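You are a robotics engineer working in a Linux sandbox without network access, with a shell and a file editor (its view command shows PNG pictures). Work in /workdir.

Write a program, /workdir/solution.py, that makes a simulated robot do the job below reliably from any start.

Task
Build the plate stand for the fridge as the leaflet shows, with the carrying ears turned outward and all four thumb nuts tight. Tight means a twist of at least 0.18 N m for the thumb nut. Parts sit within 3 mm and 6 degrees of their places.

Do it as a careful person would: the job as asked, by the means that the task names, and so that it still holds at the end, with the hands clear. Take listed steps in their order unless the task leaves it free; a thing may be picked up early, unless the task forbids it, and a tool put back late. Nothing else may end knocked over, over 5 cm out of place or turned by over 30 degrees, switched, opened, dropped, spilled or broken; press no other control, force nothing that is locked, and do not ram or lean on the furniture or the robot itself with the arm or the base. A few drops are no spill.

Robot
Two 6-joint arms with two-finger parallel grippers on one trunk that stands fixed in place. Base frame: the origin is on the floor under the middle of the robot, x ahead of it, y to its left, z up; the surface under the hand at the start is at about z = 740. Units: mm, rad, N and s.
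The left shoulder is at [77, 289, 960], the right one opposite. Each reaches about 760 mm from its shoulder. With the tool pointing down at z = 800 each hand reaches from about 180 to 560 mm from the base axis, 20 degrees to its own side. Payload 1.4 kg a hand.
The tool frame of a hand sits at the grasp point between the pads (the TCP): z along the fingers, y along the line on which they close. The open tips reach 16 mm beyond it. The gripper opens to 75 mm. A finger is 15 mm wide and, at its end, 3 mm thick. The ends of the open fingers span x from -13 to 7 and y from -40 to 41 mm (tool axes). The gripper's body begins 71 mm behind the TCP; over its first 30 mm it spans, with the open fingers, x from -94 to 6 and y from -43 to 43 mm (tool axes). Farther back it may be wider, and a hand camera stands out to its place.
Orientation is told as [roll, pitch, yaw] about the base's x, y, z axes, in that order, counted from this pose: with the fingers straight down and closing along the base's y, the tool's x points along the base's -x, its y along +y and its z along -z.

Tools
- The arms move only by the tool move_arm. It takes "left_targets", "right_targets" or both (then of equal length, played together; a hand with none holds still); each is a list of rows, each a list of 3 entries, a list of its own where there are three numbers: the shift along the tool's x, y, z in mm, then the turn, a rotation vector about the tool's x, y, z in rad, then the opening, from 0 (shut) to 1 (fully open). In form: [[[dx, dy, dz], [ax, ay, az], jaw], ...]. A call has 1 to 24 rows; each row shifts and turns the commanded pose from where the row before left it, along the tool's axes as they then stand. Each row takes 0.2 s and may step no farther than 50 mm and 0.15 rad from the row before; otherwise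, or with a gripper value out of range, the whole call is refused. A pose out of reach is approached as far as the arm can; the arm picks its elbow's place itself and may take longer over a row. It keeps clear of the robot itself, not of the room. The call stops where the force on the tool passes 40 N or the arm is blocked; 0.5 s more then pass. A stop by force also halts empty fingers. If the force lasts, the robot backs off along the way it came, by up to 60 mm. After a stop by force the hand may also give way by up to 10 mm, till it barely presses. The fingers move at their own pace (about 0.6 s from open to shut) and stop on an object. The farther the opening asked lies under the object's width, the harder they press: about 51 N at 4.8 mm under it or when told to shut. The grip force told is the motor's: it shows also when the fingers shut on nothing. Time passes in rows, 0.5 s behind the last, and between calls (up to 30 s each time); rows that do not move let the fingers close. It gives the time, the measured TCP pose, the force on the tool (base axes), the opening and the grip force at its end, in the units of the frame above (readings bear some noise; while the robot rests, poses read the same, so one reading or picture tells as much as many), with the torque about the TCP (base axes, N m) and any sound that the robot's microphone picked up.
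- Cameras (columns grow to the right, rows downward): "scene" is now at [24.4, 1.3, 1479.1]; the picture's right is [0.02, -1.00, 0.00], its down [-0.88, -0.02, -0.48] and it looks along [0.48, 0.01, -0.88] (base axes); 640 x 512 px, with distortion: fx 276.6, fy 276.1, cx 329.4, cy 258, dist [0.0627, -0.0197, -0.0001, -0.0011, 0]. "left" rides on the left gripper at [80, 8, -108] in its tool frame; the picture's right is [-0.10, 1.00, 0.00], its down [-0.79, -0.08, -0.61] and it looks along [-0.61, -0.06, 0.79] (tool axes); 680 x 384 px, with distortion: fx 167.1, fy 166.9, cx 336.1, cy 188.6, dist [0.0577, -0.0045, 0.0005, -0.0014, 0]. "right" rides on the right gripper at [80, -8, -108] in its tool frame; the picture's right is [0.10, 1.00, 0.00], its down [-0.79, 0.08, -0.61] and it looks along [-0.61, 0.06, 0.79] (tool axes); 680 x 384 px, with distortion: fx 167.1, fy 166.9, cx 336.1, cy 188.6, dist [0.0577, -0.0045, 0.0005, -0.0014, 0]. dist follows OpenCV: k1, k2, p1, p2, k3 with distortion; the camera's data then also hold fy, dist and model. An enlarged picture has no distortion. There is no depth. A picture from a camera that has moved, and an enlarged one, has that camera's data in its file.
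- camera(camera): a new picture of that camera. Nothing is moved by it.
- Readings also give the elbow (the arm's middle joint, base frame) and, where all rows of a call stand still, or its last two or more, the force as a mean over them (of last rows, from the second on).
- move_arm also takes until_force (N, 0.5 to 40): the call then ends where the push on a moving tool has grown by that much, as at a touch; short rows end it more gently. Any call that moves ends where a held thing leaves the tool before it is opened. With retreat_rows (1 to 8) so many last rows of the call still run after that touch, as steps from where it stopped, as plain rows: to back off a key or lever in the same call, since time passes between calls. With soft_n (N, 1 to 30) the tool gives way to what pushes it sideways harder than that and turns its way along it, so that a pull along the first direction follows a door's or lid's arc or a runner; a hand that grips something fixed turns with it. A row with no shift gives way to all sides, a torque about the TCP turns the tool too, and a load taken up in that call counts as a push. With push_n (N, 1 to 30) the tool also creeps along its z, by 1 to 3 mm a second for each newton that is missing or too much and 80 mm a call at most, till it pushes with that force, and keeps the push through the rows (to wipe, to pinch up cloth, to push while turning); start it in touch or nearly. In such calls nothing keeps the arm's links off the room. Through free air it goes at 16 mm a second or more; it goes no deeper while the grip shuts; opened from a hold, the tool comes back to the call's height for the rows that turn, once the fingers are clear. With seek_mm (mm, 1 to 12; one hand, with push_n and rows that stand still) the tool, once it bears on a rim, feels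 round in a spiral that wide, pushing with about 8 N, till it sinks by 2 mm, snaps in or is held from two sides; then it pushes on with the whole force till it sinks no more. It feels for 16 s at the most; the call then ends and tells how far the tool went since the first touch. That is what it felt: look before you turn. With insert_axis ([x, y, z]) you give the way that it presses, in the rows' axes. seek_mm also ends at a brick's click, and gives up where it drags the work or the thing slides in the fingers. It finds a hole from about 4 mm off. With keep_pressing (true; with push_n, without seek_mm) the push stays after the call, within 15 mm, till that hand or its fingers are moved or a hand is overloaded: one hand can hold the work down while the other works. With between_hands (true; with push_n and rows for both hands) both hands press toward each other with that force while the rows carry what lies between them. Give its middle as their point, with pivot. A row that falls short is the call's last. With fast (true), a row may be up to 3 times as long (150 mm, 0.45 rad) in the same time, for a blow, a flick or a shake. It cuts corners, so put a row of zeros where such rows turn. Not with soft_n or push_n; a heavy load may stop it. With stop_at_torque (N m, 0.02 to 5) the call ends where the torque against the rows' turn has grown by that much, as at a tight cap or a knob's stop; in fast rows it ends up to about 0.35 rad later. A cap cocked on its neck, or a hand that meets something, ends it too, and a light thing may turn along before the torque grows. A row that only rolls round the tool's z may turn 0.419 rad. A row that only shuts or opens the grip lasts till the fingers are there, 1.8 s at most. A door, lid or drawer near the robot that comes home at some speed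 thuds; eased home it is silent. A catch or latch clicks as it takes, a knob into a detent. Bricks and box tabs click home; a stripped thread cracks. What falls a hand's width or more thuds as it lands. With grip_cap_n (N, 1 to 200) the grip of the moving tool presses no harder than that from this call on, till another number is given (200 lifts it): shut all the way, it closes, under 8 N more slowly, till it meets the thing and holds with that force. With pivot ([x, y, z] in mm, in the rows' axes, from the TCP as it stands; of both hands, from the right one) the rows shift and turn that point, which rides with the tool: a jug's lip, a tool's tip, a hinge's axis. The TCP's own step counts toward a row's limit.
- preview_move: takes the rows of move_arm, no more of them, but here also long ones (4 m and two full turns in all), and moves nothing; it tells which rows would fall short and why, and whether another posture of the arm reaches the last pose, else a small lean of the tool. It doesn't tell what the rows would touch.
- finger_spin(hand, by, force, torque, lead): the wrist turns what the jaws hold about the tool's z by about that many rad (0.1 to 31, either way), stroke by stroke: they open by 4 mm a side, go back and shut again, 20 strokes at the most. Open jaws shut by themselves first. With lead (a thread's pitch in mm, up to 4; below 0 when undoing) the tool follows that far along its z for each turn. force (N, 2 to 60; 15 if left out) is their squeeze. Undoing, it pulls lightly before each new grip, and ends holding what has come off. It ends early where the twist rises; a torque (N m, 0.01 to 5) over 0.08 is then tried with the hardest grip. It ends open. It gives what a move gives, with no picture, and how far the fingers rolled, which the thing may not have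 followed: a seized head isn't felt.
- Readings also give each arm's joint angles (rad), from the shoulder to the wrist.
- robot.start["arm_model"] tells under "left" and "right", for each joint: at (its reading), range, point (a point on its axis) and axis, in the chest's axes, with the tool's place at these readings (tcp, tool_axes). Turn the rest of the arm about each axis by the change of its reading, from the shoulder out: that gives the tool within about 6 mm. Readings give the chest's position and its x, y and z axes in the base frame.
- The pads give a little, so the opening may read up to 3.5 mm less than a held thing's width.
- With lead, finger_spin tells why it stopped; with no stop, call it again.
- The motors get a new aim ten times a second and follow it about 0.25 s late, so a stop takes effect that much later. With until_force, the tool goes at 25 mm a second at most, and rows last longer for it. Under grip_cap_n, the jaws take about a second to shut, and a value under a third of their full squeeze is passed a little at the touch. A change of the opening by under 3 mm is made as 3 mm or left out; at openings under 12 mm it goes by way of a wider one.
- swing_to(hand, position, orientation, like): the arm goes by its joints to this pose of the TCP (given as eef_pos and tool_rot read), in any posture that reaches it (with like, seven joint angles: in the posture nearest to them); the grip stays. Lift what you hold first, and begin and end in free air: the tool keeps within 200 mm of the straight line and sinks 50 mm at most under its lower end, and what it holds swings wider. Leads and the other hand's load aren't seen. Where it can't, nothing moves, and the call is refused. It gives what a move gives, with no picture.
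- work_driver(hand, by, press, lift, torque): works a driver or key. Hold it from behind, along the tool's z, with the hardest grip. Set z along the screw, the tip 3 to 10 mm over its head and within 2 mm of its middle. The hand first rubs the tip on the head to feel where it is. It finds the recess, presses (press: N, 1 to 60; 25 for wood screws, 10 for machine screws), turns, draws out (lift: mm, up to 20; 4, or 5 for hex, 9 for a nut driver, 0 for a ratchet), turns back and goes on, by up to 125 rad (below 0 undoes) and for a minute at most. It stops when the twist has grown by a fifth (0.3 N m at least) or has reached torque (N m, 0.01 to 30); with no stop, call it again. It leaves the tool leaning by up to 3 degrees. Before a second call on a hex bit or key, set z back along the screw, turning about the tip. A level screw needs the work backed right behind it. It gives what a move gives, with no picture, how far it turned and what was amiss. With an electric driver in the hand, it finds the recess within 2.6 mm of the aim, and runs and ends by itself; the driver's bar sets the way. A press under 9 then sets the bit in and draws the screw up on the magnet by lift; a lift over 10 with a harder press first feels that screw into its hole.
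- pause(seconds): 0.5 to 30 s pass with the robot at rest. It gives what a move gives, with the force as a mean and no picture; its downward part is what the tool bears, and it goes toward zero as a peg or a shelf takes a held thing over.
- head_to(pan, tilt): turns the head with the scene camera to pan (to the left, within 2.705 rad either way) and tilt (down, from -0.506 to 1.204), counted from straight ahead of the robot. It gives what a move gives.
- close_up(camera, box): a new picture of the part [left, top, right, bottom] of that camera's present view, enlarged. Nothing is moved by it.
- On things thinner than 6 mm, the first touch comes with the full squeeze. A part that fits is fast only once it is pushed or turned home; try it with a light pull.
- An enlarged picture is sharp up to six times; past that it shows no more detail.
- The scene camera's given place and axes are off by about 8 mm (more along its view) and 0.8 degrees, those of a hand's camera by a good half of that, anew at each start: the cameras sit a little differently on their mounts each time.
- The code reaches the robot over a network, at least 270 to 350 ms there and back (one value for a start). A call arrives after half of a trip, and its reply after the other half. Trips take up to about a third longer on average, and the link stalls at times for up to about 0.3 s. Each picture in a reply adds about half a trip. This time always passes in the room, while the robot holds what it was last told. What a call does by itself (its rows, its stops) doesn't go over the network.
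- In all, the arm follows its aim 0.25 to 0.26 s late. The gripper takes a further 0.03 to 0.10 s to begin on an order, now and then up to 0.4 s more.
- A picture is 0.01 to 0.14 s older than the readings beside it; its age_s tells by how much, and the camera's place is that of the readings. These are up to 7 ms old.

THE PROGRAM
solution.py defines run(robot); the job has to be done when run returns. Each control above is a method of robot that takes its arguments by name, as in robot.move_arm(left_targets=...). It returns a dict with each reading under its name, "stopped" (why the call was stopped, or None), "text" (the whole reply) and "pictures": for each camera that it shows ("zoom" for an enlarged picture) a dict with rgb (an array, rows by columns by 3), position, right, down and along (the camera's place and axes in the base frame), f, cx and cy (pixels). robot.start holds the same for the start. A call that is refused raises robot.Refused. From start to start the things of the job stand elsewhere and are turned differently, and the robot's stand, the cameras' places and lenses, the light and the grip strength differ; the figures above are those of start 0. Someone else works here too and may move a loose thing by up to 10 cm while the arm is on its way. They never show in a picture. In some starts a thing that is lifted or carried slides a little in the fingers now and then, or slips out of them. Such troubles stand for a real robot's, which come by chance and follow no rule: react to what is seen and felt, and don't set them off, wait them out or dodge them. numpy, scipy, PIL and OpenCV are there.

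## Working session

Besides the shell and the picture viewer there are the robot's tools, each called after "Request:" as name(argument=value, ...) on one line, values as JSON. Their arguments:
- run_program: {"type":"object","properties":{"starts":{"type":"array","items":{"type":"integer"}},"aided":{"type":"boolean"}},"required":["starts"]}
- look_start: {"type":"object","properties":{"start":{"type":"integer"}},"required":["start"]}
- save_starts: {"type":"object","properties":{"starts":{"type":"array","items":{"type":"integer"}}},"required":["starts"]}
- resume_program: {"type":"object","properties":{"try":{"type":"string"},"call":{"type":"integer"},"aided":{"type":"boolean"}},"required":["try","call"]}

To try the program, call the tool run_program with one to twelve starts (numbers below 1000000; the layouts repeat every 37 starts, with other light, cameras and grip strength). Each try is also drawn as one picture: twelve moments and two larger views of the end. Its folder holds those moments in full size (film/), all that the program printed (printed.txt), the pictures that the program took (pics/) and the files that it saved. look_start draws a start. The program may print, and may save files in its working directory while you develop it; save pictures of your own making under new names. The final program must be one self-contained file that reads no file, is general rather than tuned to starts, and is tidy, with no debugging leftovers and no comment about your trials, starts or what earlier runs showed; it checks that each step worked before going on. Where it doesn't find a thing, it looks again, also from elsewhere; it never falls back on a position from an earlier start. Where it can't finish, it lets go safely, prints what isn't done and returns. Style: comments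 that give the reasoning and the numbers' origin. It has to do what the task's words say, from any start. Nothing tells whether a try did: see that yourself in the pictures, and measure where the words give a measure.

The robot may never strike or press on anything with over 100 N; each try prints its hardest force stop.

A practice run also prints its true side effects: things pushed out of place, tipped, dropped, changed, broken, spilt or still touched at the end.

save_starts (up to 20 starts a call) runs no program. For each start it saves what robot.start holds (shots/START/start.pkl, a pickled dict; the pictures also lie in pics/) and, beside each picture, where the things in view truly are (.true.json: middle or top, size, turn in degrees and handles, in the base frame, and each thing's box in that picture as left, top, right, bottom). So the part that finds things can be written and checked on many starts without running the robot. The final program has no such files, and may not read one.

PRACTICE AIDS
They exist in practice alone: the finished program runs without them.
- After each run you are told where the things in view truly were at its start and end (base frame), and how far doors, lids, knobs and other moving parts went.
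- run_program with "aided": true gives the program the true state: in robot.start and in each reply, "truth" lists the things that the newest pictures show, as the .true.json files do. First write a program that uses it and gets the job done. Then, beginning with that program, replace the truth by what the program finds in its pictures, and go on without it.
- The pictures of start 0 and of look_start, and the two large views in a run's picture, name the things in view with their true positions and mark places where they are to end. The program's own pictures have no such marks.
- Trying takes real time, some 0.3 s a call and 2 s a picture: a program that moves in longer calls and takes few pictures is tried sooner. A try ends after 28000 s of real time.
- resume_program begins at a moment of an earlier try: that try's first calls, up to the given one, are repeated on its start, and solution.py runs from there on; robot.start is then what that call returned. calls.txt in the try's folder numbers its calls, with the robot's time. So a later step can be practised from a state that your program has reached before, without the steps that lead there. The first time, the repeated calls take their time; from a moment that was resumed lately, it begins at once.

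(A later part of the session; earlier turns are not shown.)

```bash
cd /workdir; ls; wc -l p/[1-9]*.py; cat build.sh; cat data.py; cat t_survey.py; cat sv.sh
```

```text
L.sh
__pycache__
build.sh
bundle.py
data.py
dev.py
devrun.py
e1.py
ed.py
exp1.py
exp2.py
exp3.py
exp4.py
exp5.py
exp6.py
kin.py
mont.py
nuts.sh
p
p_bak1
p_bak2
p_bak3
p_bak4
p_bak5
pics
runs
shots
solution.py
src
start0
sv.sh
t_25.py
t_bar.py
t_base.py
t_base2.py
t_base3.py
t_bundle.py
t_cal.py
t_cal2.py
t_chart.py
t_col.py
t_col2.py
t_dims.py
t_e2.py
t_ear.py
t_err.py
t_far.py
t_far2.py
t_far3.py
t_fing.py
t_fing2.py
t_first.py
t_flow.py
t_fr.py
t_grip.py
t_h13.py
t_h21.py
t_hold0.py
t_load.py
t_maps.py
t_n14.py
t_n7.py
t_n8.py
t_nd.py
t_nd2.py
t_nd3.py
t_nd4.py
t_np.py
t_nutcol.py
t_nuts.py
t_nutview.py
t_pitch.py
t_pl.py
t_pl2.py
t_plan.py
t_prev.py
t_prev2.py
t_prev3.py
t_prev4.py
t_prev5.py
t_prev6.py
t_s17.py
t_s18.py
t_sl2.py
t_sleeve.py
t_st23.py
t_st24.py
t_stand.py
t_survey.py
t_sv2.py
t_tilt.py
t_v21.py
t_wh.py
tab.py
tmp
   142 p/10_geometry.py
   275 p/20_shapes.py
   268 p/30_vision.py
   251 p/40_survey.py
   124 p/50_calibration.py
   241 p/60_arms.py
   552 p/70_planning.py
   813 p/80_job.py
  2666 total
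#!/bin/sh
cd /workdir; cat p/[1-9]*.py "$@" > ${OUT:-solution.py}
import json,glob,pickle,numpy as np
from PIL import Image
def loadpic(f):
    j={k:(np.array(v) if isinstance(v,list) else v) for k,v in json.load(open(f[:-4]+'.json')).items()}; j['rgb']=np.array(Image.open(f).convert('RGB')); return j
def tiles(s): return [loadpic(f) for f in sorted(glob.glob(f'/workdir/runs/00{4 if s<10 else 8}_start{s}/pics/*zoom.png' if s<18 else f'/workdir/runs/01[789]_start{s}/pics/*zoom.png'))[:3]]
def truth(s):
    seen=[]; s%=37
    T=[t for c in ['scene','left','right'] for t in json.load(open(f'/workdir/shots/{s}/pics/000_{c}.true.json'))['things']]
    if s>=10: T+=pickle.load(open(f'/workdir/runs/008_start{s}/log.pkl','rb'))['truth']
    for t in T:
        if not any(u['name']==t['name'] and np.linalg.norm(np.array(u['centre'])-t['centre'])<5 for u in seen): seen.append(t)
    return seen
exec(open('/workdir/dev.py').read())
NAMES={'plate ring':RING,'plate bar':BAR,'carrying ear':EAR,'short sleeve':SHORT,'long sleeve':LONG,'thumb nut':NUT}
out={}
for s in map(int,sys.argv[1:]):
    t0=time.time(); P=mosaic(tiles(s)); white=table_colour(P['rgb']); tr=truth(s)
    v=View(P,frame_of(P),white); f=find_stand(v,[])
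    t=[t for t in tr if t['name']=='plate stand base'][0]; B=shift(*t['centre'][:2],TABLE)@turn(2,np.radians(t['yaw']))
    if angle_between(B,f.X)>1.5: B=B@turn(2,np.pi)
    C=B@inv(f.X); v=View(P,C@frame_of(P),white,[([PLATE],np.eye(4))]); t1=time.time()
    chart=Chart(v,[(STAND.body,B)]); parts=search(v,chart,B,[(STAND.body,B)],KIT)
    chart=Chart(v,[(STAND.body,B)]+[p.thing for p in parts]); cv2.imwrite(f'tmp/ch{s}.png',np.uint8(np.dstack([chart.table*90,chart.mats*120,chart.clutter*255]))[::-1,::-1])
    print(s,'%.0fs'%(time.time()-t1),None if chart.leaflet is None else chart.leaflet.round().ravel()[:2],'min',[round(min([p.good for p in parts if p.kind is k],default=0),2) for k in KIT])
    for n,k in NAMES.items():
        mine=[p for p in parts if p.kind is k]; T=[t for t in tr if t['name']==n]; txt=''; bad=len(mine)!=KIT[k]
        for p in mine:
            d=[p.centre-t['centre'] for t in T]; d=min(d,key=norm) if d else np.ones(3)*99
            txt+=' | %.2f T%d '%(p.good,np.degrees(tilt_of(p.X)))+('%.0f,%.0f,%.0f'%tuple(d) if norm(d)<25 else '@%.0f,%.0f'%tuple(p.centre[:2]))
            bad|=p.good<.6 or (k is not NUT and norm(d)>16) or (k is EAR and tilt_of(p.X)>1)
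        if bad: print('  ','!!' if len(mine)!=KIT[k] else '  ',k.name[:5],txt)
    cv2.imwrite(f'tmp/sv{s}.png',draw(v,[(STAND.body,B)]+[p.thing for p in parts],col=(0,0,255)))
    pickle.dump((B,[(p.kind.name,p.X,p.good) for p in parts],chart.__dict__),open(f'tmp/sv{s}.pkl','wb'))
export OMP_NUM_THREADS=1; (python3 t_survey.py $(seq 0 15) > tmp/a.txt 2>&1 & python3 t_survey.py $(seq 16 19) $(seq 37 48) > tmp/b.txt 2>&1; wait); cat tmp/a.txt tmp/b.txt | sed 's/np.float64//g' | sed -E 's/ t [0-9.]+ [0-9.]+//; s/ +/ /g'
```

```bash
cd /workdir; cat p/80_job.py
```

```text
# --------------------------------------------------------------------------------------- job

PITCH = 1.25  # of the rods' M8 thread
RUN_DOWN = 38.5  # from the thread's start, a nut needs six turns to get to its ear (rad)
TIGHT = 0.18  # as the task asks (N m)
TWIST_DOUBT = 0.1  # by how much friction and noise can make a twist read too high
NUT_OPEN = 38.0  # the jaws' opening between strokes
OFF_NUT = 24.0  # raised by this much from a nut, the fingertips are 1 cm over the rod's end
STRIKE = 0.3  # what a sighting loses in sureness for each closer look that doesn't bear it out
HOVER = 5.0  # a part is lined up this far over the rod's end
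STAND_POINTS = np.array([(1.12 * x, 1.65 * y, 0) for x, y in RODS] + [(x, y, ROD_TOP) for x, y in RODS])


def park_pose(arm):
    """Up and to the side, out of the head camera's view of the table."""
    return shift(330, 400 * arm.sign, 1170) @ turn(2, 0.3 * arm.sign) @ turn(1, -1.1) @ DOWN


class Job:
    def __init__(self, robot):
        self.rig = Rig(robot)
        self.cal, self.arms = self.rig.cal, self.rig.arms
        self.chart = None
        self.parts = []  # the loose ones
        self.seated = []  # (kind, pose in the stand's frame)
        self.lined_up = None  # (arm, kind, place) while a part is over its rods
        self.started, self.to_turn = None, 0.0  # the place of a nut that isn't tight yet, and how far it has to go
        self.failed = []  # where a tool was to take a part or to put it in, when that came to nothing
        self.ghosts = []  # where a part seemed to be, but wasn't on a closer look
        self.homes = {}  # for each kind, round what point its parts lay at first
        self.searched = []  # the places at which a hand's camera has looked for missing parts
        self.surveyed = False  # whether nothing has been taken away since the head camera's last look

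    # ---- what is where

    @property
    def group(self):
        return [(STAND.body, np.eye(4))] + [(kind.body, Y) for kind, Y in self.seated]

    @property
    def wanted(self):
        """How many parts of each kind must lie about."""
        gone = [kind for kind, _ in self.seated] + [arm.part.kind for arm in self.arms if arm.part]
        return {kind: count - gone.count(kind) for kind, count in KIT.items()}

    def stand_things(self):
        return [(body, self.cal.stand() @ Y) for body, Y in self.group]

    def loose(self, without=None):
        return [part.thing for part in self.parts if part is not without]

    def room(self, arm=None, without=None):
        other = arm and self.rig.other(arm)
        things = self.stand_things() + self.loose(without) + (self.in_hand(other) if arm else [])
        return Room(self.chart, things, other, failed=self.failed)

    def in_hand(self, arm):
        return [(arm.part.kind.body, arm.pose @ inv(arm.hold))] if arm.part else []

    def take_in_stand(self, name, q, view, fit):
        if not self.cal.saw_stand(name, q, view.camera, fit):
            self.cal.move_stand(fit.X)
            self.cal.saw_stand(name, q, view.camera, fit)

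    def survey(self):
        """Parks the arms and finds the stand and the loose parts with the head camera."""
        for arm in self.arms:
            self.park(arm)
        picture = self.rig.overview()
        view = self.rig.scene_view(picture)
        fit = view.fit(self.group, self.cal.stand(), LEVEL, others=self.loose()) if self.chart else None
        if fit is None or fit.good < SURE:
            fit = max(filter(None, (fit, find_stand(view, self.group[1:]))), key=lambda f: f.good)
            if fit.good < LIKELY:
                raise Trouble("the base isn't to be seen")
            self.cal.move_stand(fit.X)
        self.take_in_stand("scene", None, view, fit)
        view = self.rig.scene_view(picture)
        self.chart = Chart(view, self.stand_things() + self.loose())
        more = {kind: count + (count > 0) * sum(g.kind is kind for g in self.ghosts) for kind, count in self.wanted.items()}
        found = search(view, self.chart, self.cal.stand(), self.stand_things(), more)
        for part in found:
            part.good -= STRIKE * sum(map(part.is_near, self.ghosts))
        # What a hand's camera has seen is known better.
        close = [part for part in self.parts if part.close]
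        found = [part for part in found if not any(map(part.is_near, close))]
        missed = [part for part in self.parts if not any(map(part.is_near, close + found))]
        for part in missed:
            # One that no longer shows is doubtful, unless the stand hides it now.
            if view.hidden(put(part.X, part.kind.corners), self.stand_things(), 3).mean() < 0.3:
                part.good = min(part.good, LIKELY) - 0.02
        self.keep(close + found + missed)
        self.chart, self.surveyed = Chart(view, self.stand_things() + self.loose()), True

    def keep(self, parts):
        """Takes the surest so many of each kind for the loose parts."""
        parts = sorted((p for p in parts if p.good > DOUBTFUL), key=lambda p: (not p.close, -p.good))
        self.parts = [part for kind, count in self.wanted.items() for part in [p for p in parts if p.kind is kind][:count]]
        for kind in {part.kind for part in self.parts} - self.homes.keys():
            self.homes[kind] = np.median([p.centre for p in self.parts if p.kind is kind], axis=0)

    def outlooks(self, target, distances):
        """All (arm, tool pose, camera's place) from which a hand's camera has a point in view."""
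        room = self.room()
        return [(arm, T, put(T, self.cal.mounts[arm.side][:3, 3]))
                for arm in self.arms for distance in distances for T in viewpoints(room, arm, target, distance)[1]]

    def look_closer(self, kind, target):
        """Finds the parts of a kind round a point anew, with a hand's camera from as nearly above as it can get."""
        square = np.array([(x, y, 0) for x in (-1, 0, 1) for y in (-1, 0, 1)])
        screens = [MOUNT, *self.stand_things(), *(p.thing for p in self.parts if norm(p.centre - target) > 20)]

        def cost(option):
            arm, T, eye = option
            return np.arccos(unit(eye - target)[2]) + norm(eye - target) / 400 + angle_between(T, park_pose(arm)) / 8 \
                + 3 * hidden(eye, target + 15 * square, screens, 3).mean()

        options = self.outlooks(target, (220, 300, 400))
        if not options:
            return
        arm, T, _ = min(options, key=cost)
        self.go(arm, T, FULL)
        view = self.rig.look(arm, target + 110 * square, 200)
        for part in (p for p in self.parts if p.kind is kind):
            corners, others = put(part.X, kind.corners), [MOUNT, *self.stand_things(), *self.loose(part)]
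            if np.mean(view.inside(view.pixels(corners)) & ~view.hidden(corners, others + view.screens, 3)) > 0.6:
                X, good = find_again(view, part, others, thorough=True)
                if good > SEEN:
                    part.X, part.good, part.close = X, max(good, part.good), True
                elif not part.close:
                    part.good -= STRIKE
                    self.ghosts.append(part)
        known = [p for p in self.parts if p.kind is not kind or p.close or p.good > SURE]
        lacking = self.wanted[kind] - sum(p.kind is kind for p in known)
        found = search(view, self.chart, self.cal.stand(), self.stand_things() + [p.thing for p in known], {kind: lacking})
        found = [Part(kind, p.X, p.good, close=True) for p in found if p.good > SEEN and not any(map(p.is_near, known))]
        self.keep(found + [p for p in self.parts if not any(map(p.is_near, found))])

    def hunt(self, kind):
        """Looks closer at the table, piece by piece, till a new part of a kind shows. False if none does.

        First come the place where such parts lay, and what the stand and the mounting plate hide from the head.
        """
        targets = np.array([(x, y, TABLE) for x in (200, 345, 495, 660) for y in np.arange(-480, 481, 160)])
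        home = self.homes.get(kind, self.cal.stand()[:3, 3])
        likely = np.array([self.cal.stand()[:3, 3] + (120, 0, 0), home, (170, home[1], TABLE)])
        known = list(self.parts)
        for target in targets[norm(targets[:, None] - likely, axis=2).min(1).argsort()]:
            if not any(norm(target - place) < 5 for place in self.searched):
                self.searched.append(target)
                self.look_closer(kind, target)
                if any(part not in known for part in self.parts):
                    return True
        return False

    def see_stand(self, arm, view=None, also=()):
        """The stand's pose as a hand's camera sees it now."""
        view = view or self.rig.look(arm, put(self.cal.stand(), STAND_POINTS))
        others = [*also, *self.in_hand(arm), *hand_at(self.rig.other(arm).pose, self.rig.other(arm).opening)]
        fit = find_stand_again(view, self.group[1:], self.cal.stand(), others)
        if fit.good < LIKELY:
            raise Trouble("the base isn't where it was")
        # The parts in it have play, so the last word goes to its board and rods, if enough of them shows.
        whole = fit.X
        others += [(body, whole @ Y) for body, Y in self.group[1:]]
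        fit = view.fit(self.group[:1], whole, (3, 3, 3, 0.01, 0.01, 0.01), others=others, widths=(3, 2, 2))
        if fit.count < 30:
            return whole
        self.take_in_stand(arm.side, arm.read, view, fit)
        moved = self.cal.camera(arm.side, arm.read) @ inv(view.camera)
        fit = view.fit(self.group[:1], fit.X, (1, 1, 1, 0.002, 0.002, 0.002), inv(moved) @ self.cal.stand(), others=others, widths=(2, 2))
        view.move(moved)
        return moved @ fit.X

    def see_part(self, arm, part):
        """Finds a loose part, and those next to it, anew in a hand's camera."""
        reach = part.centre + 30 * np.vstack([np.eye(3), -np.eye(3)])
        view = self.rig.look(arm, np.vstack([put(part.X, part.kind.corners), reach]), 120)
        near = [p for p in self.parts if p is not part and norm(p.centre - part.centre) < 70]
        for p in [*near, part]:
            others = [MOUNT, *self.stand_things(), *self.loose(p)]
            X, good = find_again(view, p, others, thorough=p is part)
            if good > (SURE if p is not part else SEEN if p.kind is NUT else LIKELY):
                p.X, p.close = X, p is part
            elif p is part:
                self.parts.remove(part)
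                self.ghosts.append(part)
                raise Trouble(f"the {part.kind.name} isn't where it was")

    def see_hold(self, arm):
        """Measures how a part sits in the fingers."""
        self.check_hold(arm)
        kind, tool = arm.part.kind, arm.pose
        view = self.rig.look(arm, put(tool @ inv(arm.hold), kind.corners), 130)
        fit = find_held(view, kind, tool, arm.hold)
        arm.hold = inv(fit.X) @ tool
        return fit

    def holds(self, arm, askew=0.0):
        # The pads give, so a held thing may read up to 3.5 mm thin.
        return -4.5 < arm.opening - arm.grip.width < 3 + askew

    def check_hold(self, arm, askew=0.0):
        if not self.holds(arm, askew):
            name, arm.part = arm.part.kind.name, None
            raise Trouble(f"the {name} isn't in the hand as it should be")

    # ---- moves

    def go(self, arm, T, opening=None):
        """Takes a hand to T by a free way, once the other one is out of the way."""
        other = self.rig.other(arm)
        if other.jaw > 0 or other.part:
            self.park(other)
        self.travel(arm, T, opening)

    def travel(self, arm, T, opening=None):
        self.rig.get_in_step(arm)
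        if opening is not None:
            arm.jaw = min(opening, FULL)
        goal = arm.solve(T)
        postures = None if np.isnan(goal).any() else self.room(arm).route(arm, goal)
        if postures is None:
            raise Trouble(f"the {arm.side} hand has no free way")
        arm.way_out = None
        self.rig.follow({arm: arm.sweep(postures)}, free=True)
        arm.way_out = T

    def park(self, arm):
        if norm((arm.pose - park_pose(arm))[:3, 3]) > 40:
            self.travel(arm, park_pose(arm))

    def straight(self, arm, T, step=15.0, free=False):
        self.rig.follow({arm: arm.line(T, step)}, free)

    def approach(self, arm, T):
        """Goes straight to T in two moves; the first shows how the joints lag on this way."""
        near = T.copy()
        near[:3, 3] += 0.45 * (arm.pose - T)[:3, 3]
        self.straight(arm, near, free=True)
        self.straight(arm, T, 10)
        if norm((arm.pose - T)[:3, 3]) > 9:
            arm.in_step = False
            raise Trouble(f"the {arm.side} hand doesn't get to its grip")

    def begin(self):
        for arm in self.arms:
            self.rig.get_in_step(arm)
            # The hands start over the rods. Tipping them outward as they rise keeps them in reach.
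            T = turn(1, -0.4) @ arm.pose
            T[:3, 3] = arm.pose[:3, 3] + (30, 0, 50)
            self.rig.follow({arm: arm.sweep([arm.solve(T), arm.solve(park_pose(arm))])}, free=True)
        self.rig.call("head_to", pan=0.0, tilt=1.03)

    def calibrate(self, arm):
        """Shows a hand's camera the stand from four postures that differ as much as they can."""
        q, T = viewpoints(self.room(), arm, put(self.cal.stand(), (0, 0, 80)), 340)
        lens, chosen, pictures = self.rig.lenses[arm.side], [], []
        novelty = -norm(q - np.median(q, axis=0), axis=1)
        while len(chosen) < 4:
            chosen.append(novelty.argmax())
            novelty = norm((q[:, None] - q[chosen]) * [2, 2, 2, 1, 1, 0.5], axis=2).min(1)
        for k in sorted(chosen, key=lambda k: T[k, 2, 2]):
            self.go(arm, T[k], FULL)
            pictures.append(self.rig.snap(arm.side, lens["f"] * np.array([-1, -1, 1, 0.13]) + [lens["cx"], lens["cy"]] * 2))
            self.see_stand(arm, self.rig.hand_view(arm, pictures[-1]))
        self.cal.saw_fingertips(arm.side, pictures, arm.opening)

    # ---- the base

    def bring_stand_near(self):
        """Carries the base to where every nut can be reached from straight above."""
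        while overreach(self.arms, self.cal.stand()) > 8:
            here = self.cal.stand()
            for goal, blockers in itertools.islice(stand_goals(self.chart, self.parts, self.arms, here), 30):
                plan = carry_plan(self.chart, [p.thing for p in self.parts if p not in blockers], self.group, self.arms, here, goal)
                if plan:
                    break
            else:
                # With fewer parts about, there may be a way later on.
                return
            # Next to the finished stand, a part may be out of any hand's way.
            built = [(STAND.body, goal)] + [(kind.body, goal @ Y) for kind, places in STEPS for Y in places]
            blockers += [p for p in self.parts if norm(p.centre - goal[:3, 3]) < 330 and p not in blockers
                         and not can_take(Room(self.chart, built), self.arms, p) and can_take(self.room(without=p), self.arms, p)]
< truncated lines 286-520 >
...     if np.isnan(path).any():
            raise Trouble(f"the {arm.side} hand's way is out of reach")
        self.rig.follow({arm: path})

    def seat(self, arm, plan):
        """Lines the held part up over its rods, lowers it and lets go."""
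        kind, planned = arm.part.kind, self.cal.stand()
        Y = inv(planned) @ plan["part"]
        top = BOSS_TOP if kind is RING else ROD_TOP
        entry = top - Y[2, 3]
        self.go(arm, shift(z=plan["clear"]) @ plan["part"] @ arm.hold)
        self.lined_up, amend = (arm, kind, Y), np.zeros(3)
        self.see_hold(arm)
        stand = self.see_stand(arm)
        if norm(put(stand, STAND_POINTS) - put(planned, STAND_POINTS), axis=1).max() > 12:
            raise Trouble("the base has been moved")

        def over(height):
            return stand @ shift(*amend) @ shift(z=height) @ Y @ arm.hold

        for radius in (1.2, 2.0, 3.0, 2.0, 3.0):
            self.straight(arm, over(entry + HOVER), 12, free=True)
            stand = self.see_stand(arm)
            arm.way_out = over(plan["clear"])
            # The arm gives about 1 mm for each newton, so 6 mm too deep is a light touch.
            self.feel_down(arm, over(entry - (10 if kind is NUT else 6)) @ inv(arm.hold), radius)
            if kind is not NUT:
                self.straight(arm, over(max(entry - 12, -2)), 4)
            self.cal.move_stand(self.cal.stand(), 1)
            self.see_hold(arm)
            stand = self.see_stand(arm)
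            holes = put(inv(stand) @ arm.pose @ inv(arm.hold), kind.holes)
            # A hole that is lower than the rod's end, and not beside the rod, is on it.
            near = norm((holes - put(Y, kind.holes))[:, :2], axis=1).max() < 6
            if near and holes[:, 2].max() - amend[2] < top - {RING: 2.5, NUT: 3.5}.get(kind, 6):
                break
            if near and kind in (SHORT, LONG, NUT):
                # It bears on the rod's end. That tells its distance from the camera better than its size does.
                ray = holes[0] - (inv(stand) @ self.cal.camera(arm.side, arm.read))[:3, 3]
                amend = ray * np.clip(holes[0, 2] - top, -2, 5) / min(ray[2], -0.6 * norm(ray))
            self.straight(arm, over(entry + HOVER + 8), 8)
            self.see_hold(arm)
        else:
            raise Trouble(f"the {kind.name} doesn't go on")
        if kind is NUT:
            self.has_seated(kind, Y)
            arm.part = None
            return self.screw(arm, arm.pose @ inv(arm.hold))
        self.lower(arm, plan, over(0), Y)

    def lower(self, arm, plan, home, Y):
        """Takes a part that is on its rods down to its place Y, where the tool is at `home`, and lets go."""
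        part, hold, height = arm.part, arm.hold, np.inf
        before = plan["before"] @ inv(plan["tool"]) @ shift(z=plan["drop"]) @ home
        for attempt in range(3):
            if attempt:
                # It hangs on its rods: the hand goes back to it the way it left.
                self.parts.append(Part(part.kind, self.cal.stand() @ shift(z=height) @ Y))
                try:
                    self.go(arm, before, arm.grip.width + 9)
                finally:
                    self.parts.pop()
                self.approach(arm, shift(z=max(height, plan["drop"])) @ home)
                self.rig.set_jaws({arm: 0})
                self.has_taken(arm, part, arm.grip.as_held(hold), arm.pose)
            # A sleeve's chamfer leads it over the rod's shoulder; a flat part has to feel its way.
            for radius in (1.2, 2.0, 3.0) * (len(part.kind.holes) > 1 or attempt > 0):
                T = shift(z=max(plan["drop"] - 3, min(SHOULDER - Y[2, 3], height) - 6)) @ home
                self.feel_down(arm, T @ inv(arm.hold), radius)
                if (arm.pose - T)[2, 3] < 4.5:
                    break
            self.straight(arm, shift(z=plan["drop"] - 1) @ home, 10)
            self.let_go(arm, before)
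            height = self.height_in_stand(arm, part.kind, Y)
            if height is None:
                raise Trouble(f"the {part.kind.name} isn't in its place")
            # The camera tells a height to 2.5 mm.
            if height < 2.5 + attempt:
                return self.has_seated(part.kind, Y)
        raise Trouble(f"the {part.kind.name} is stuck on its way down")

    def has_seated(self, kind, Y):
        self.seated.append((kind, Y))
        self.lined_up, self.searched = None, []
        if kind is NUT:
            self.started, self.to_turn = Y, RUN_DOWN

    def see_seat(self, arm, kind, Y):
        """How high over its place a hand's camera shows a part from where it is; None if it isn't there."""
        X = self.see_stand(arm, also=[(kind.body, self.cal.stand() @ Y)]) @ Y
        view = self.rig.look(arm, put(X, kind.corners), 130)
        # It may also have caught on the boss or on the rod's shoulder.
        for caught in (0, (BOSS_TOP if kind is RING else SHOULDER) - Y[2, 3]):
            fit = view.fit([(kind.body, np.eye(4))], shift(z=caught) @ X, (1, 1, 3, 0.01, 0.01, 0.01),
                           others=self.stand_things(), widths=(8, 6, 4, 3, 2, 2))
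            # Besides its play on the rod, a part seems up to 4 mm off along the line of sight.
            off = kind.centre(fit.X) - kind.centre(X)
            if fit.count > 40 and fit.good > (SURE if caught else LIKELY) and norm(off[:2]) < 5.5 and off[2] > -5:
                return off[2]
        return None

    def height_in_stand(self, arm, kind, Y, look_here=True):
        """Looks for a part at its place; if it doesn't show, then also from the three sides that show most of it."""
        self.cal.move_stand(self.cal.stand(), 1)
        height = self.see_seat(arm, kind, Y) if look_here else None
        if height is not None:
            return height
        X, things = self.cal.stand() @ Y, self.stand_things()
        self.parts.append(Part(kind, X))
        try:
            lookers, poses, eyes = zip(*self.outlooks(kind.centre(X), (220, 280, 340)))
            eyes = np.array(eyes)
            shown = np.array([np.mean(~hidden(eye, put(X, kind.corners), things, -0.5)) for eye in eyes])
            # From straight above, a part's height doesn't show. Near by and with the same hand is best.
            shown -= 0.5 * unit(eyes - kind.centre(X))[:, 2] ** 4 + norm(eyes - kind.centre(X), axis=1) / 1000
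            shown -= [0.1 * (looker is not arm) for looker in lookers]
            for _ in range(3):
                k = shown.argmax()
                self.go(lookers[k], poses[k], FULL)
                height = self.see_seat(lookers[k], kind, Y)
                if height is not None:
                    break
                shown -= ramp(norm(eyes - eyes[k], axis=1), 200, 0)
            return height
        finally:
            self.parts.pop()

    # ---- nuts

    def see_nut(self, arm, X):
        """The nut between the fingers anew; it stays upright and turned as X is."""
        view = self.rig.look(arm, put(X, NUT.corners), 130)
        fit = find_held(view, NUT, arm.pose, inv(X) @ arm.pose)
        if fit.good < LIKELY or abs(arm.opening - NUT.grips[0].width) > 4.5:
            raise Trouble("the fingers have lost the nut")
        return shift(*(NUT.centre(fit.X) - NUT.centre(X))) @ X

    def turn_nut(self, arm, X, at, start, end, squeeze):
        """Goes back from an angle to the start with open jaws, grips the nut at X, and turns it clockwise to the end."""
        path, jaws = [], []
        if start != at:
            back = rolling(arm, X, at, start, 0.42)
            path, jaws = [arm.q, *back, back[-1], back[-1]], [NUT_OPEN] * (len(back) + 2)
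        # Leading it down by half a millimetre more for each rad makes the thread catch.
        forth = rolling(arm, X, start, end, 0.33, (PITCH / (2 * np.pi) + 0.5) * (end - start))
        self.rig.follow({arm: np.vstack([*path, forth])}, jaws=jaws + [0], fast=True, grip_cap_n=squeeze)

    def tighten(self, arm, X, at, start):
        """Turns on with the full grip in small steps; tells the greatest twist, and the angle reached.

        On a tight nut the pads slip at 0.1 to 0.6 N m, by where they are on its twelve flats,
        so the steps go on for a good flat. Each adds 0.15 N m at most.
        """
        most = 0.0
        for _ in range(13):
            self.turn_nut(arm, X, at, start, start + 0.05, 200)
            at = start = start + 0.05
            most = max(most, arm.torque - TWIST_DOUBT)
            if most > 1.5 * TIGHT:
                break
        return most, at

    def screw(self, arm, X):
        """Runs the nut at X, which the fingers are on, down its rod and tightens it."""
        X = upright(X)
        arm.way_out = shift(z=OFF_NUT) @ X @ NUT.grips[0].held
        (first, last), at, start = stroke(arm, X), 0.0, 0.0
        for _ in range(6):
            while self.to_turn > 0:
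                # So light a grip just slips when the nut gets home.
                self.turn_nut(arm, X, at, start, last, 10)
                self.to_turn -= last - start
                X, at, start = self.see_nut(arm, X), last, first
            most, at = self.tighten(arm, X, at, max(first, (first + last) / 2 - 0.35))
            height = (inv(self.see_stand(arm) @ self.started) @ X)[2, 3]
            if most > TIGHT:
                break
            self.to_turn, start = max(4.0, (height - 2) * 2 * np.pi / PITCH), first
        self.rig.set_jaws({arm: NUT_OPEN})
        arm.way_out = shift(z=OFF_NUT) @ arm.pose
        self.straight(arm, arm.way_out, 12)
        # The camera tells a nut's height to 2.5 mm.
        if most < TIGHT or height > 4:
            raise Trouble("a nut doesn't get tight on its ear")
        self.started, self.searched = None, []
        print(f"A thumb nut is tight, with a twist of {most:.2f} N m or more.")

    def screw_anew(self):
        """Takes hold of the nut that has been started, if it is still on its rod, and goes on with it."""
        Y, grip = self.started, NUT.grips[0]
        rest = [(kind, place) for kind, place in self.seated if place is not Y]
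        things = [(STAND.body, self.cal.stand())] + [(kind.body, self.cal.stand() @ place) for kind, place in rest]
        ways = {arm: fits(Room(self.chart, things + self.loose()), arm, NUT, self.cal.stand(), Y, [grip]) for arm in self.arms}
        arm = min(ways, key=lambda arm: ways[arm].cost[0])
        if np.isinf(ways[arm].cost[0]):
            raise Trouble("no hand gets at a nut that isn't tight")
        X = ways[arm][0]["part"]
        self.go(arm, shift(z=OFF_NUT + 6) @ X @ grip.held, NUT_OPEN)
        X = shift(z=3) @ self.see_stand(arm) @ inv(self.cal.stand()) @ X
        fit = find_in_air(self.rig.look(arm, put(X, NUT.corners), 130), NUT, X, [])
        if fit.good < SEEN:
            self.seated, self.started = rest, None
            raise Trouble("a nut has come off its rod")
        X = shift(*(NUT.centre(fit.X) - NUT.centre(X))) @ X
        self.approach(arm, X @ grip.held)
        self.rig.set_jaws({arm: 0}, 10)
        self.screw(arm, X)

    # ---- the whole

    def open_places(self, kind, places):
        """Those of a step's places that are still empty."""
        return [place for place in places
                if not any(k is kind and norm(kind.centre(Y) - kind.centre(place)) < 5 for k, Y in self.seated)]

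    def back_out(self):
        """Takes the hands straight out of whatever they are in; only a well held part comes along."""
        for arm in self.arms:
            if arm.part and not self.holds(arm):
                arm.part = None
            if not arm.part and arm.jaw == 0:
                self.rig.set_jaws({arm: max(arm.opening, arm.grip.width if arm.grip else 0) + 10})
            if arm.way_out is not None and apart(arm.way_out, arm.pose) > 10:
                T, arm.way_out = arm.way_out, None
                self.straight(arm, T, 10)

    def recover(self):
        """After a step has gone wrong: looks at the table anew and empties the hands."""
        self.back_out()
        self.survey()
        for arm in self.arms:
            if arm.part:
                self.lined_up = None
                self.put_down(arm, [(spot, 0.0) for spot in spots(self.room(), arm.part.kind, 20)] + [(arm.part, 30.0)])
        if self.lined_up:
            # A part that has slipped out over its rod may have slid into its place.
            (arm, kind, Y), self.lined_up = self.lined_up, None
            height = 0.0 if kind is NUT else self.height_in_stand(arm, kind, Y, look_here=False)
            if height is not None and height < 4:
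                self.has_seated(kind, Y)
                self.survey()
            elif height is not None:
                # It hangs at the rod's end, from where it can be lifted off like any loose part.
                self.keep([Part(kind, shift(z=height) @ self.cal.stand() @ Y, close=True), *self.parts])

    def persist(self, step, *arguments):
        """Does a step, anew after each setback."""
        for attempt in range(6):
            try:
                if attempt:
                    self.recover()
                return step(*arguments)
            except SETBACKS as setback:
                last = setback
        raise last

    def assemble(self):
        for kind, places in STEPS:
            if self.open_places(kind, places) and kind in (RING, BAR, NUT):
                self.persist(self.survey)
            # Enough for each part to need two stops, a search and its way cleared.
            for _ in range(8 * len(places) + 20):
                if not self.open_places(kind, places) and self.started is None:
                    break
                self.persist(self.advance, kind, places)
            else:
                raise Trouble(f"the {kind.name} gets no nearer to its place")

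    def build(self):
        try:
            self.persist(self.begin)
            self.persist(self.survey)
            for arm in self.arms:
                self.persist(self.calibrate, arm)
            self.assemble()
            self.persist(self.survey)
        except SETBACKS as setback:
            self.give_up(setback)
        else:
            print("The plate stand is built, and its four thumb nuts are tight.")

    def give_up(self, setback):
        """Puts down what is held, takes the hands away, and tells what is left to do."""
        self.lined_up = None
        for step in (self.recover, self.back_out, *(functools.partial(self.park, arm) for arm in self.arms)):
            with contextlib.suppress(*SETBACKS):
                step()
        left = [f"{len(self.open_places(*step))} x {step[0].name}" for step in STEPS if self.open_places(*step)]
        print(f"Not finished, as {setback}. Still to fit: {', '.join(left) or 'nothing'}.",
              "One nut isn't tight." * (self.started is not None))


def run(robot):
    Job(robot).build()
```

```bash
cd /workdir; sed -n 284,522p p/80_job.py
```

```text
            blockers += [p for p in self.parts if norm(p.centre - goal[:3, 3]) < 330 and p not in blockers
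                         and not can_take(Room(self.chart, built), self.arms, p) and can_take(self.room(without=p), self.arms, p)]
            if blockers:
                self.set_aside(blockers[0], [(STAND.body, X) for X in carried(here, goal, 0, (0.5, 1))])
            else:
                self.carry_stand(goal, *plan)
                self.survey()

    def carry_stand(self, goal, lift, holds):
        for arm, (hold, before, _) in holds.items():
            self.go(arm, self.cal.stand() @ before, 22)
            stand = self.see_stand(arm)
            self.approach(arm, stand @ hold)
            self.rig.set_jaws({arm: 0})
            if not 5 < arm.opening < 11:
                raise Trouble("a hand has missed its rod")
        here = self.cal.stand()
        rows = max(norm((goal - here)[:3, 3]), 130 * angle_between(here, goal)) / 9
        up = eased(lift / 8)
        way = np.array([*(shift(z=s * lift) @ here for s in up), *carried(here, goal, lift, eased(rows)),
                        *(shift(z=(1 - s) * lift) @ goal for s in up)])
        try:
            self.rig.follow({arm: arm.solve(way @ hold) for arm, (hold, _, _) in holds.items()})
        except Trouble:
            # Stopped on the way: it is set down where it is.
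            poses = [arm.pose @ inv(hold) for arm, (hold, _, _) in holds.items()]
            x, y, z = np.mean(poses, axis=0)[:3, 3]
            goal = shift(x, y, TABLE) @ turn(2, yaw_of(sum(poses)))
            way = np.array([shift(z=(1 - s) * (z - TABLE)) @ goal for s in up])
            self.rig.follow({arm: arm.solve(way @ hold) for arm, (hold, _, _) in holds.items()})
        finally:
            self.cal.move_stand(goal, 15)
            for arm, (_, _, after) in holds.items():
                arm.way_out = goal @ after
        self.rig.set_jaws({arm: 22 for arm in holds})
        for arm in holds:
            self.straight(arm, arm.way_out)
            self.travel(arm, park_pose(arm))

    # ---- parts

    def choose(self, kind, places):
        """The loose part of a kind that is easiest to bring to one of the places, the arm for it, and the way on."""
        options = []
        for part in self.parts:
            if part.kind is kind:
                room = self.room(without=part)
                options.append((part, room, {arm: takes(room, arm, part, kind.grips).cost for arm in self.arms}))
        options = [o for o in options if np.isfinite(list(o[2].values())).any()]
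        options.sort(key=lambda o: np.min(list(o[2].values())) + 3 * (1 - o[0].good))
        best = np.inf, None
        for part, room, take in options:
            onward = Onward(room, self.arms, kind, self.cal.stand(), places)
            if min((take[arm] + onward.cost[arm]).min() for arm in self.arms) > Onward.EASY:
                onward.allow_stops(self.shelves(kind))
            for arm in self.arms:
                if (take[arm] + onward.cost[arm]).min() < best[0]:
                    best = (take[arm] + onward.cost[arm]).min(), (part, arm, onward)
            if best[0] < Onward.EASY + Onward.STOP:
                break
        return best[1]

    def shelves(self, kind):
        """Places on the stand where a part can be put down for the other hand: for nuts, the upper bars."""
        bars = [Y for k, Y in self.seated if k is BAR and Y[2, 3] > LOWER_BARS + 10]
        return [Part(kind, self.cal.stand() @ Y @ shift(z=11)) for Y in bars if kind is NUT]

    def pick(self, arm, part, onward):
        """Takes a part by the grip that costs least, with `onward` counted in for each."""
        grips, tried = part.kind.grips, []
        for _ in range(5):
            take = takes(self.room(without=part), arm, part, grips, tried=tried)
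            g = (take.cost + onward).argmin()
            if np.isinf(take.cost[g] + onward[g]):
                raise Trouble(f"the {part.kind.name} can't be taken as it lies")
            plan, opening = take[g], grips[g].span + 14
            if tried and apart(plan["before"], arm.pose) < 30:
                break
            self.go(arm, plan["before"], opening)
            self.failed.append(plan["tool"])
            if not behind_plate(arm, arm.pose, part.centre):
                self.see_part(arm, part)
            tried.append(self.failed.pop())
        else:
            raise Trouble(f"the {part.kind.name} looks different from each side")
        arm.jaw = opening
        self.failed.append(plan["tool"])
        part.close = self.surveyed = False
        self.approach(arm, plan["tool"])
        self.rig.set_jaws({arm: 0})
        self.parts.remove(part)
        self.has_taken(arm, part, grips[g], plan["tool"])
        arm.way_out = shift(z=LIFT) @ plan["tool"]
        self.straight(arm, arm.way_out, 10)
        self.see_hold(arm)
        self.failed.pop()

    def has_taken(self, arm, part, grip, aimed):
        """Notes how a part is held: the jaws centre it and set it square, but leave the hand's other errors."""
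        arm.part, arm.grip = part, grip
        arm.hold = grip.held @ twist(untwist(inv(aimed) @ arm.pose) * [1, 0, 1, 0, 1, 0])
        # One that is taken askew may not be free to turn till it is lifted.
        self.check_hold(arm, grip.span - grip.width)

    def hand_over(self, giver, onward):
        """Passes a part to the other hand in the air; that turns it over if need be."""
        taker, part = self.rig.other(giver), giver.part
        X, grip, hold = meeting(self.chart, self.stand_things() + self.loose(), giver, onward)
        self.go(giver, X @ giver.hold)
        giver.way_out = None
        self.see_hold(giver)
        X = giver.pose @ inv(giver.hold)
        self.travel(taker, X @ hold @ shift(z=-BACK), grip.width + 14)
        for back in (25, 0):
            view = self.rig.look(taker, put(X, part.kind.corners), 130)
            fit = find_in_air(view, part.kind, X, hand_at(giver.pose, giver.opening))
            if fit.good < LIKELY:
                raise Trouble(f"the {taker.side} hand doesn't see the {part.kind.name} that is held out")
            X = fit.X
            self.straight(taker, X @ hold @ shift(z=-back), 8, free=back > 0)
        self.rig.set_jaws({taker: 0})
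        self.has_taken(taker, part, grip, X @ hold)
        taker.way_out = None
        self.let_go(giver, giver.pose @ shift(z=-BACK))
        self.see_hold(taker)

    def let_go(self, arm, before):
        part, opening = arm.part, arm.grip.width + 9
        self.rig.set_jaws({arm: opening})
        arm.part, arm.way_out = None, before
        self.straight(arm, before, 12)
        return part

    def best_stop(self, arm, stops):
        """How to put the held part on the stop that costs least, of some (spot, cost from there); or None."""
        room, grip, best = self.room(), arm.grip.as_held(arm.hold), (np.inf, None)
        for spot, rest in stops:
            down = takes(room, arm, spot, [grip], letting_go=True)
            if down.cost[0] + rest < best[0]:
                best = down.cost[0] + rest, down[0]
        return best[1]

    def put_down(self, arm, stops):
        plan = self.best_stop(arm, stops)
        if plan is None:
            raise Trouble(f"there is no place to put the {arm.part.kind.name} down")
        self.go(arm, shift(z=LIFT) @ plan["tool"])
        self.see_hold(arm)
        T = plan["part"] @ arm.grip.release @ arm.hold
        self.straight(arm, shift(z=6) @ T, 10, free=True)
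        # A millimetre too deep, so that it surely stands; the arm gives.
        self.straight(arm, shift(z=-1) @ T, 4)
        part = self.let_go(arm, plan["before"] @ inv(plan["tool"]) @ T)
        self.parts.append(Part(part.kind, plan["part"]))

    def set_aside(self, part, keep_free):
        """Puts a part that is in the way somewhere else."""
        room = self.room(without=part)
        places = spots(Room(self.chart, self.stand_things() + self.loose() + keep_free), part.kind, 10)
        options = []
        for arm in self.arms:
            onward = np.min([takes(room, arm, place, part.kind.grips, True).cost for place in places], axis=0)
            options.append(((takes(room, arm, part, part.kind.grips).cost + onward).min(), arm, onward))
        _, arm, onward = min(options, key=lambda o: o[0])
        self.pick(arm, part, onward)
        self.put_down(arm, [(place, 0.0) for place in places])

    def in_the_way(self, part):
        """A loose part that can be taken, and has to go before this one can; or None."""
        def free(p, without):
            return can_take(Room(self.chart, self.stand_things() + [q.thing for q in self.parts if q not in without]), self.arms, p)

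        near = sorted((p for p in self.parts if 0 < norm(p.centre - part.centre) < 280), key=lambda p: norm(p.centre - part.centre))
        if not free(part, [part, *near]):
            return None
        for p in near[::-1]:
            if free(part, [part, *(q for q in near if q is not p)]):
                near.remove(p)
        return next((p for p in near if free(p, [p])), None)

    def make_available(self, kind):
        """When no part of a kind can be taken: looks closer at one, clears the way to one, or looks for more."""
        if not self.surveyed:
            return self.survey()
        stuck = [part for part in self.parts if part.kind is kind]
        for part in stuck:
            if not part.close and not any(norm(part.centre - place) < 20 for place in self.searched):
                self.searched.append(part.centre)
                return self.look_closer(kind, part.centre)
        for part in stuck:
            blocker = self.in_the_way(part)
            if blocker:
                return self.set_aside(blocker, [(part.kind.body, shift(x, y) @ part.X) for x in (-180, -90, 0) for y in (-60, 0, 60)])
        if sum(part.close for part in stuck) == self.wanted[kind] or not self.hunt(kind):
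            self.ghosts, self.searched = [], []
            for part in stuck:
                part.close = False
            raise Trouble(f"no {kind.name} can be found and taken")

    def advance(self, kind, places):
        """Brings one part to one of the open places, or a stop nearer to it."""
        if self.started is not None:
            return self.screw_anew()
        places = self.open_places(kind, places)
        if not places:
            return None
        self.bring_stand_near()
        chosen = self.choose(kind, places)
        if chosen is None:
            return self.make_available(kind)
        part, arm, onward = chosen
        self.pick(arm, part, onward.cost[arm])
        for _ in range(2):
            room, grip = self.room(), arm.grip.as_held(arm.hold)
            way = min((fits(room, arm, kind, self.cal.stand(), place, [grip]) for place in places), key=lambda way: way.cost[0])
            if way.cost[0] < 3 * Onward.EASY:
                self.failed.append(way[0]["part"] @ arm.hold)
                self.seat(arm, way[0])
                return self.failed.pop()
            onward.allow_stops(self.shelves(kind))
            if not self.best_stop(arm, onward.stops):
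                onward.add_stops(arm, grip)
            if self.best_stop(arm, onward.stops):
                break
            self.hand_over(arm, onward.in_one_hand[self.rig.other(arm)])
            arm = self.rig.other(arm)
        self.put_down(arm, onward.stops)

    def feel_down(self, arm, X, radius):
        """Lowers the held part to X and circles there, so that its holes find the rods if it bears on them."""
        swing = radius / ROD_X * (len(arm.part.kind.holes) > 1)
        poses = [shift(z=z) @ X for z in (7, 4, 2)]
        for k, size in enumerate(np.interp(range(15), (0, 4, 11, 14), (0.3, 1, 1, 0))):
            aside = radius * size * np.array([np.cos(k), np.sin(k)])
            poses.append(shift(*aside) @ X @ turn(2, 0.7 * swing * size * np.sin(1.5 * k)))
        path = arm.solve(np.array(poses) @ arm.hold)
        if np.isnan(path).any():
            raise Trouble(f"the {arm.side} hand's way is out of reach")
        self.rig.follow({arm: path})
```

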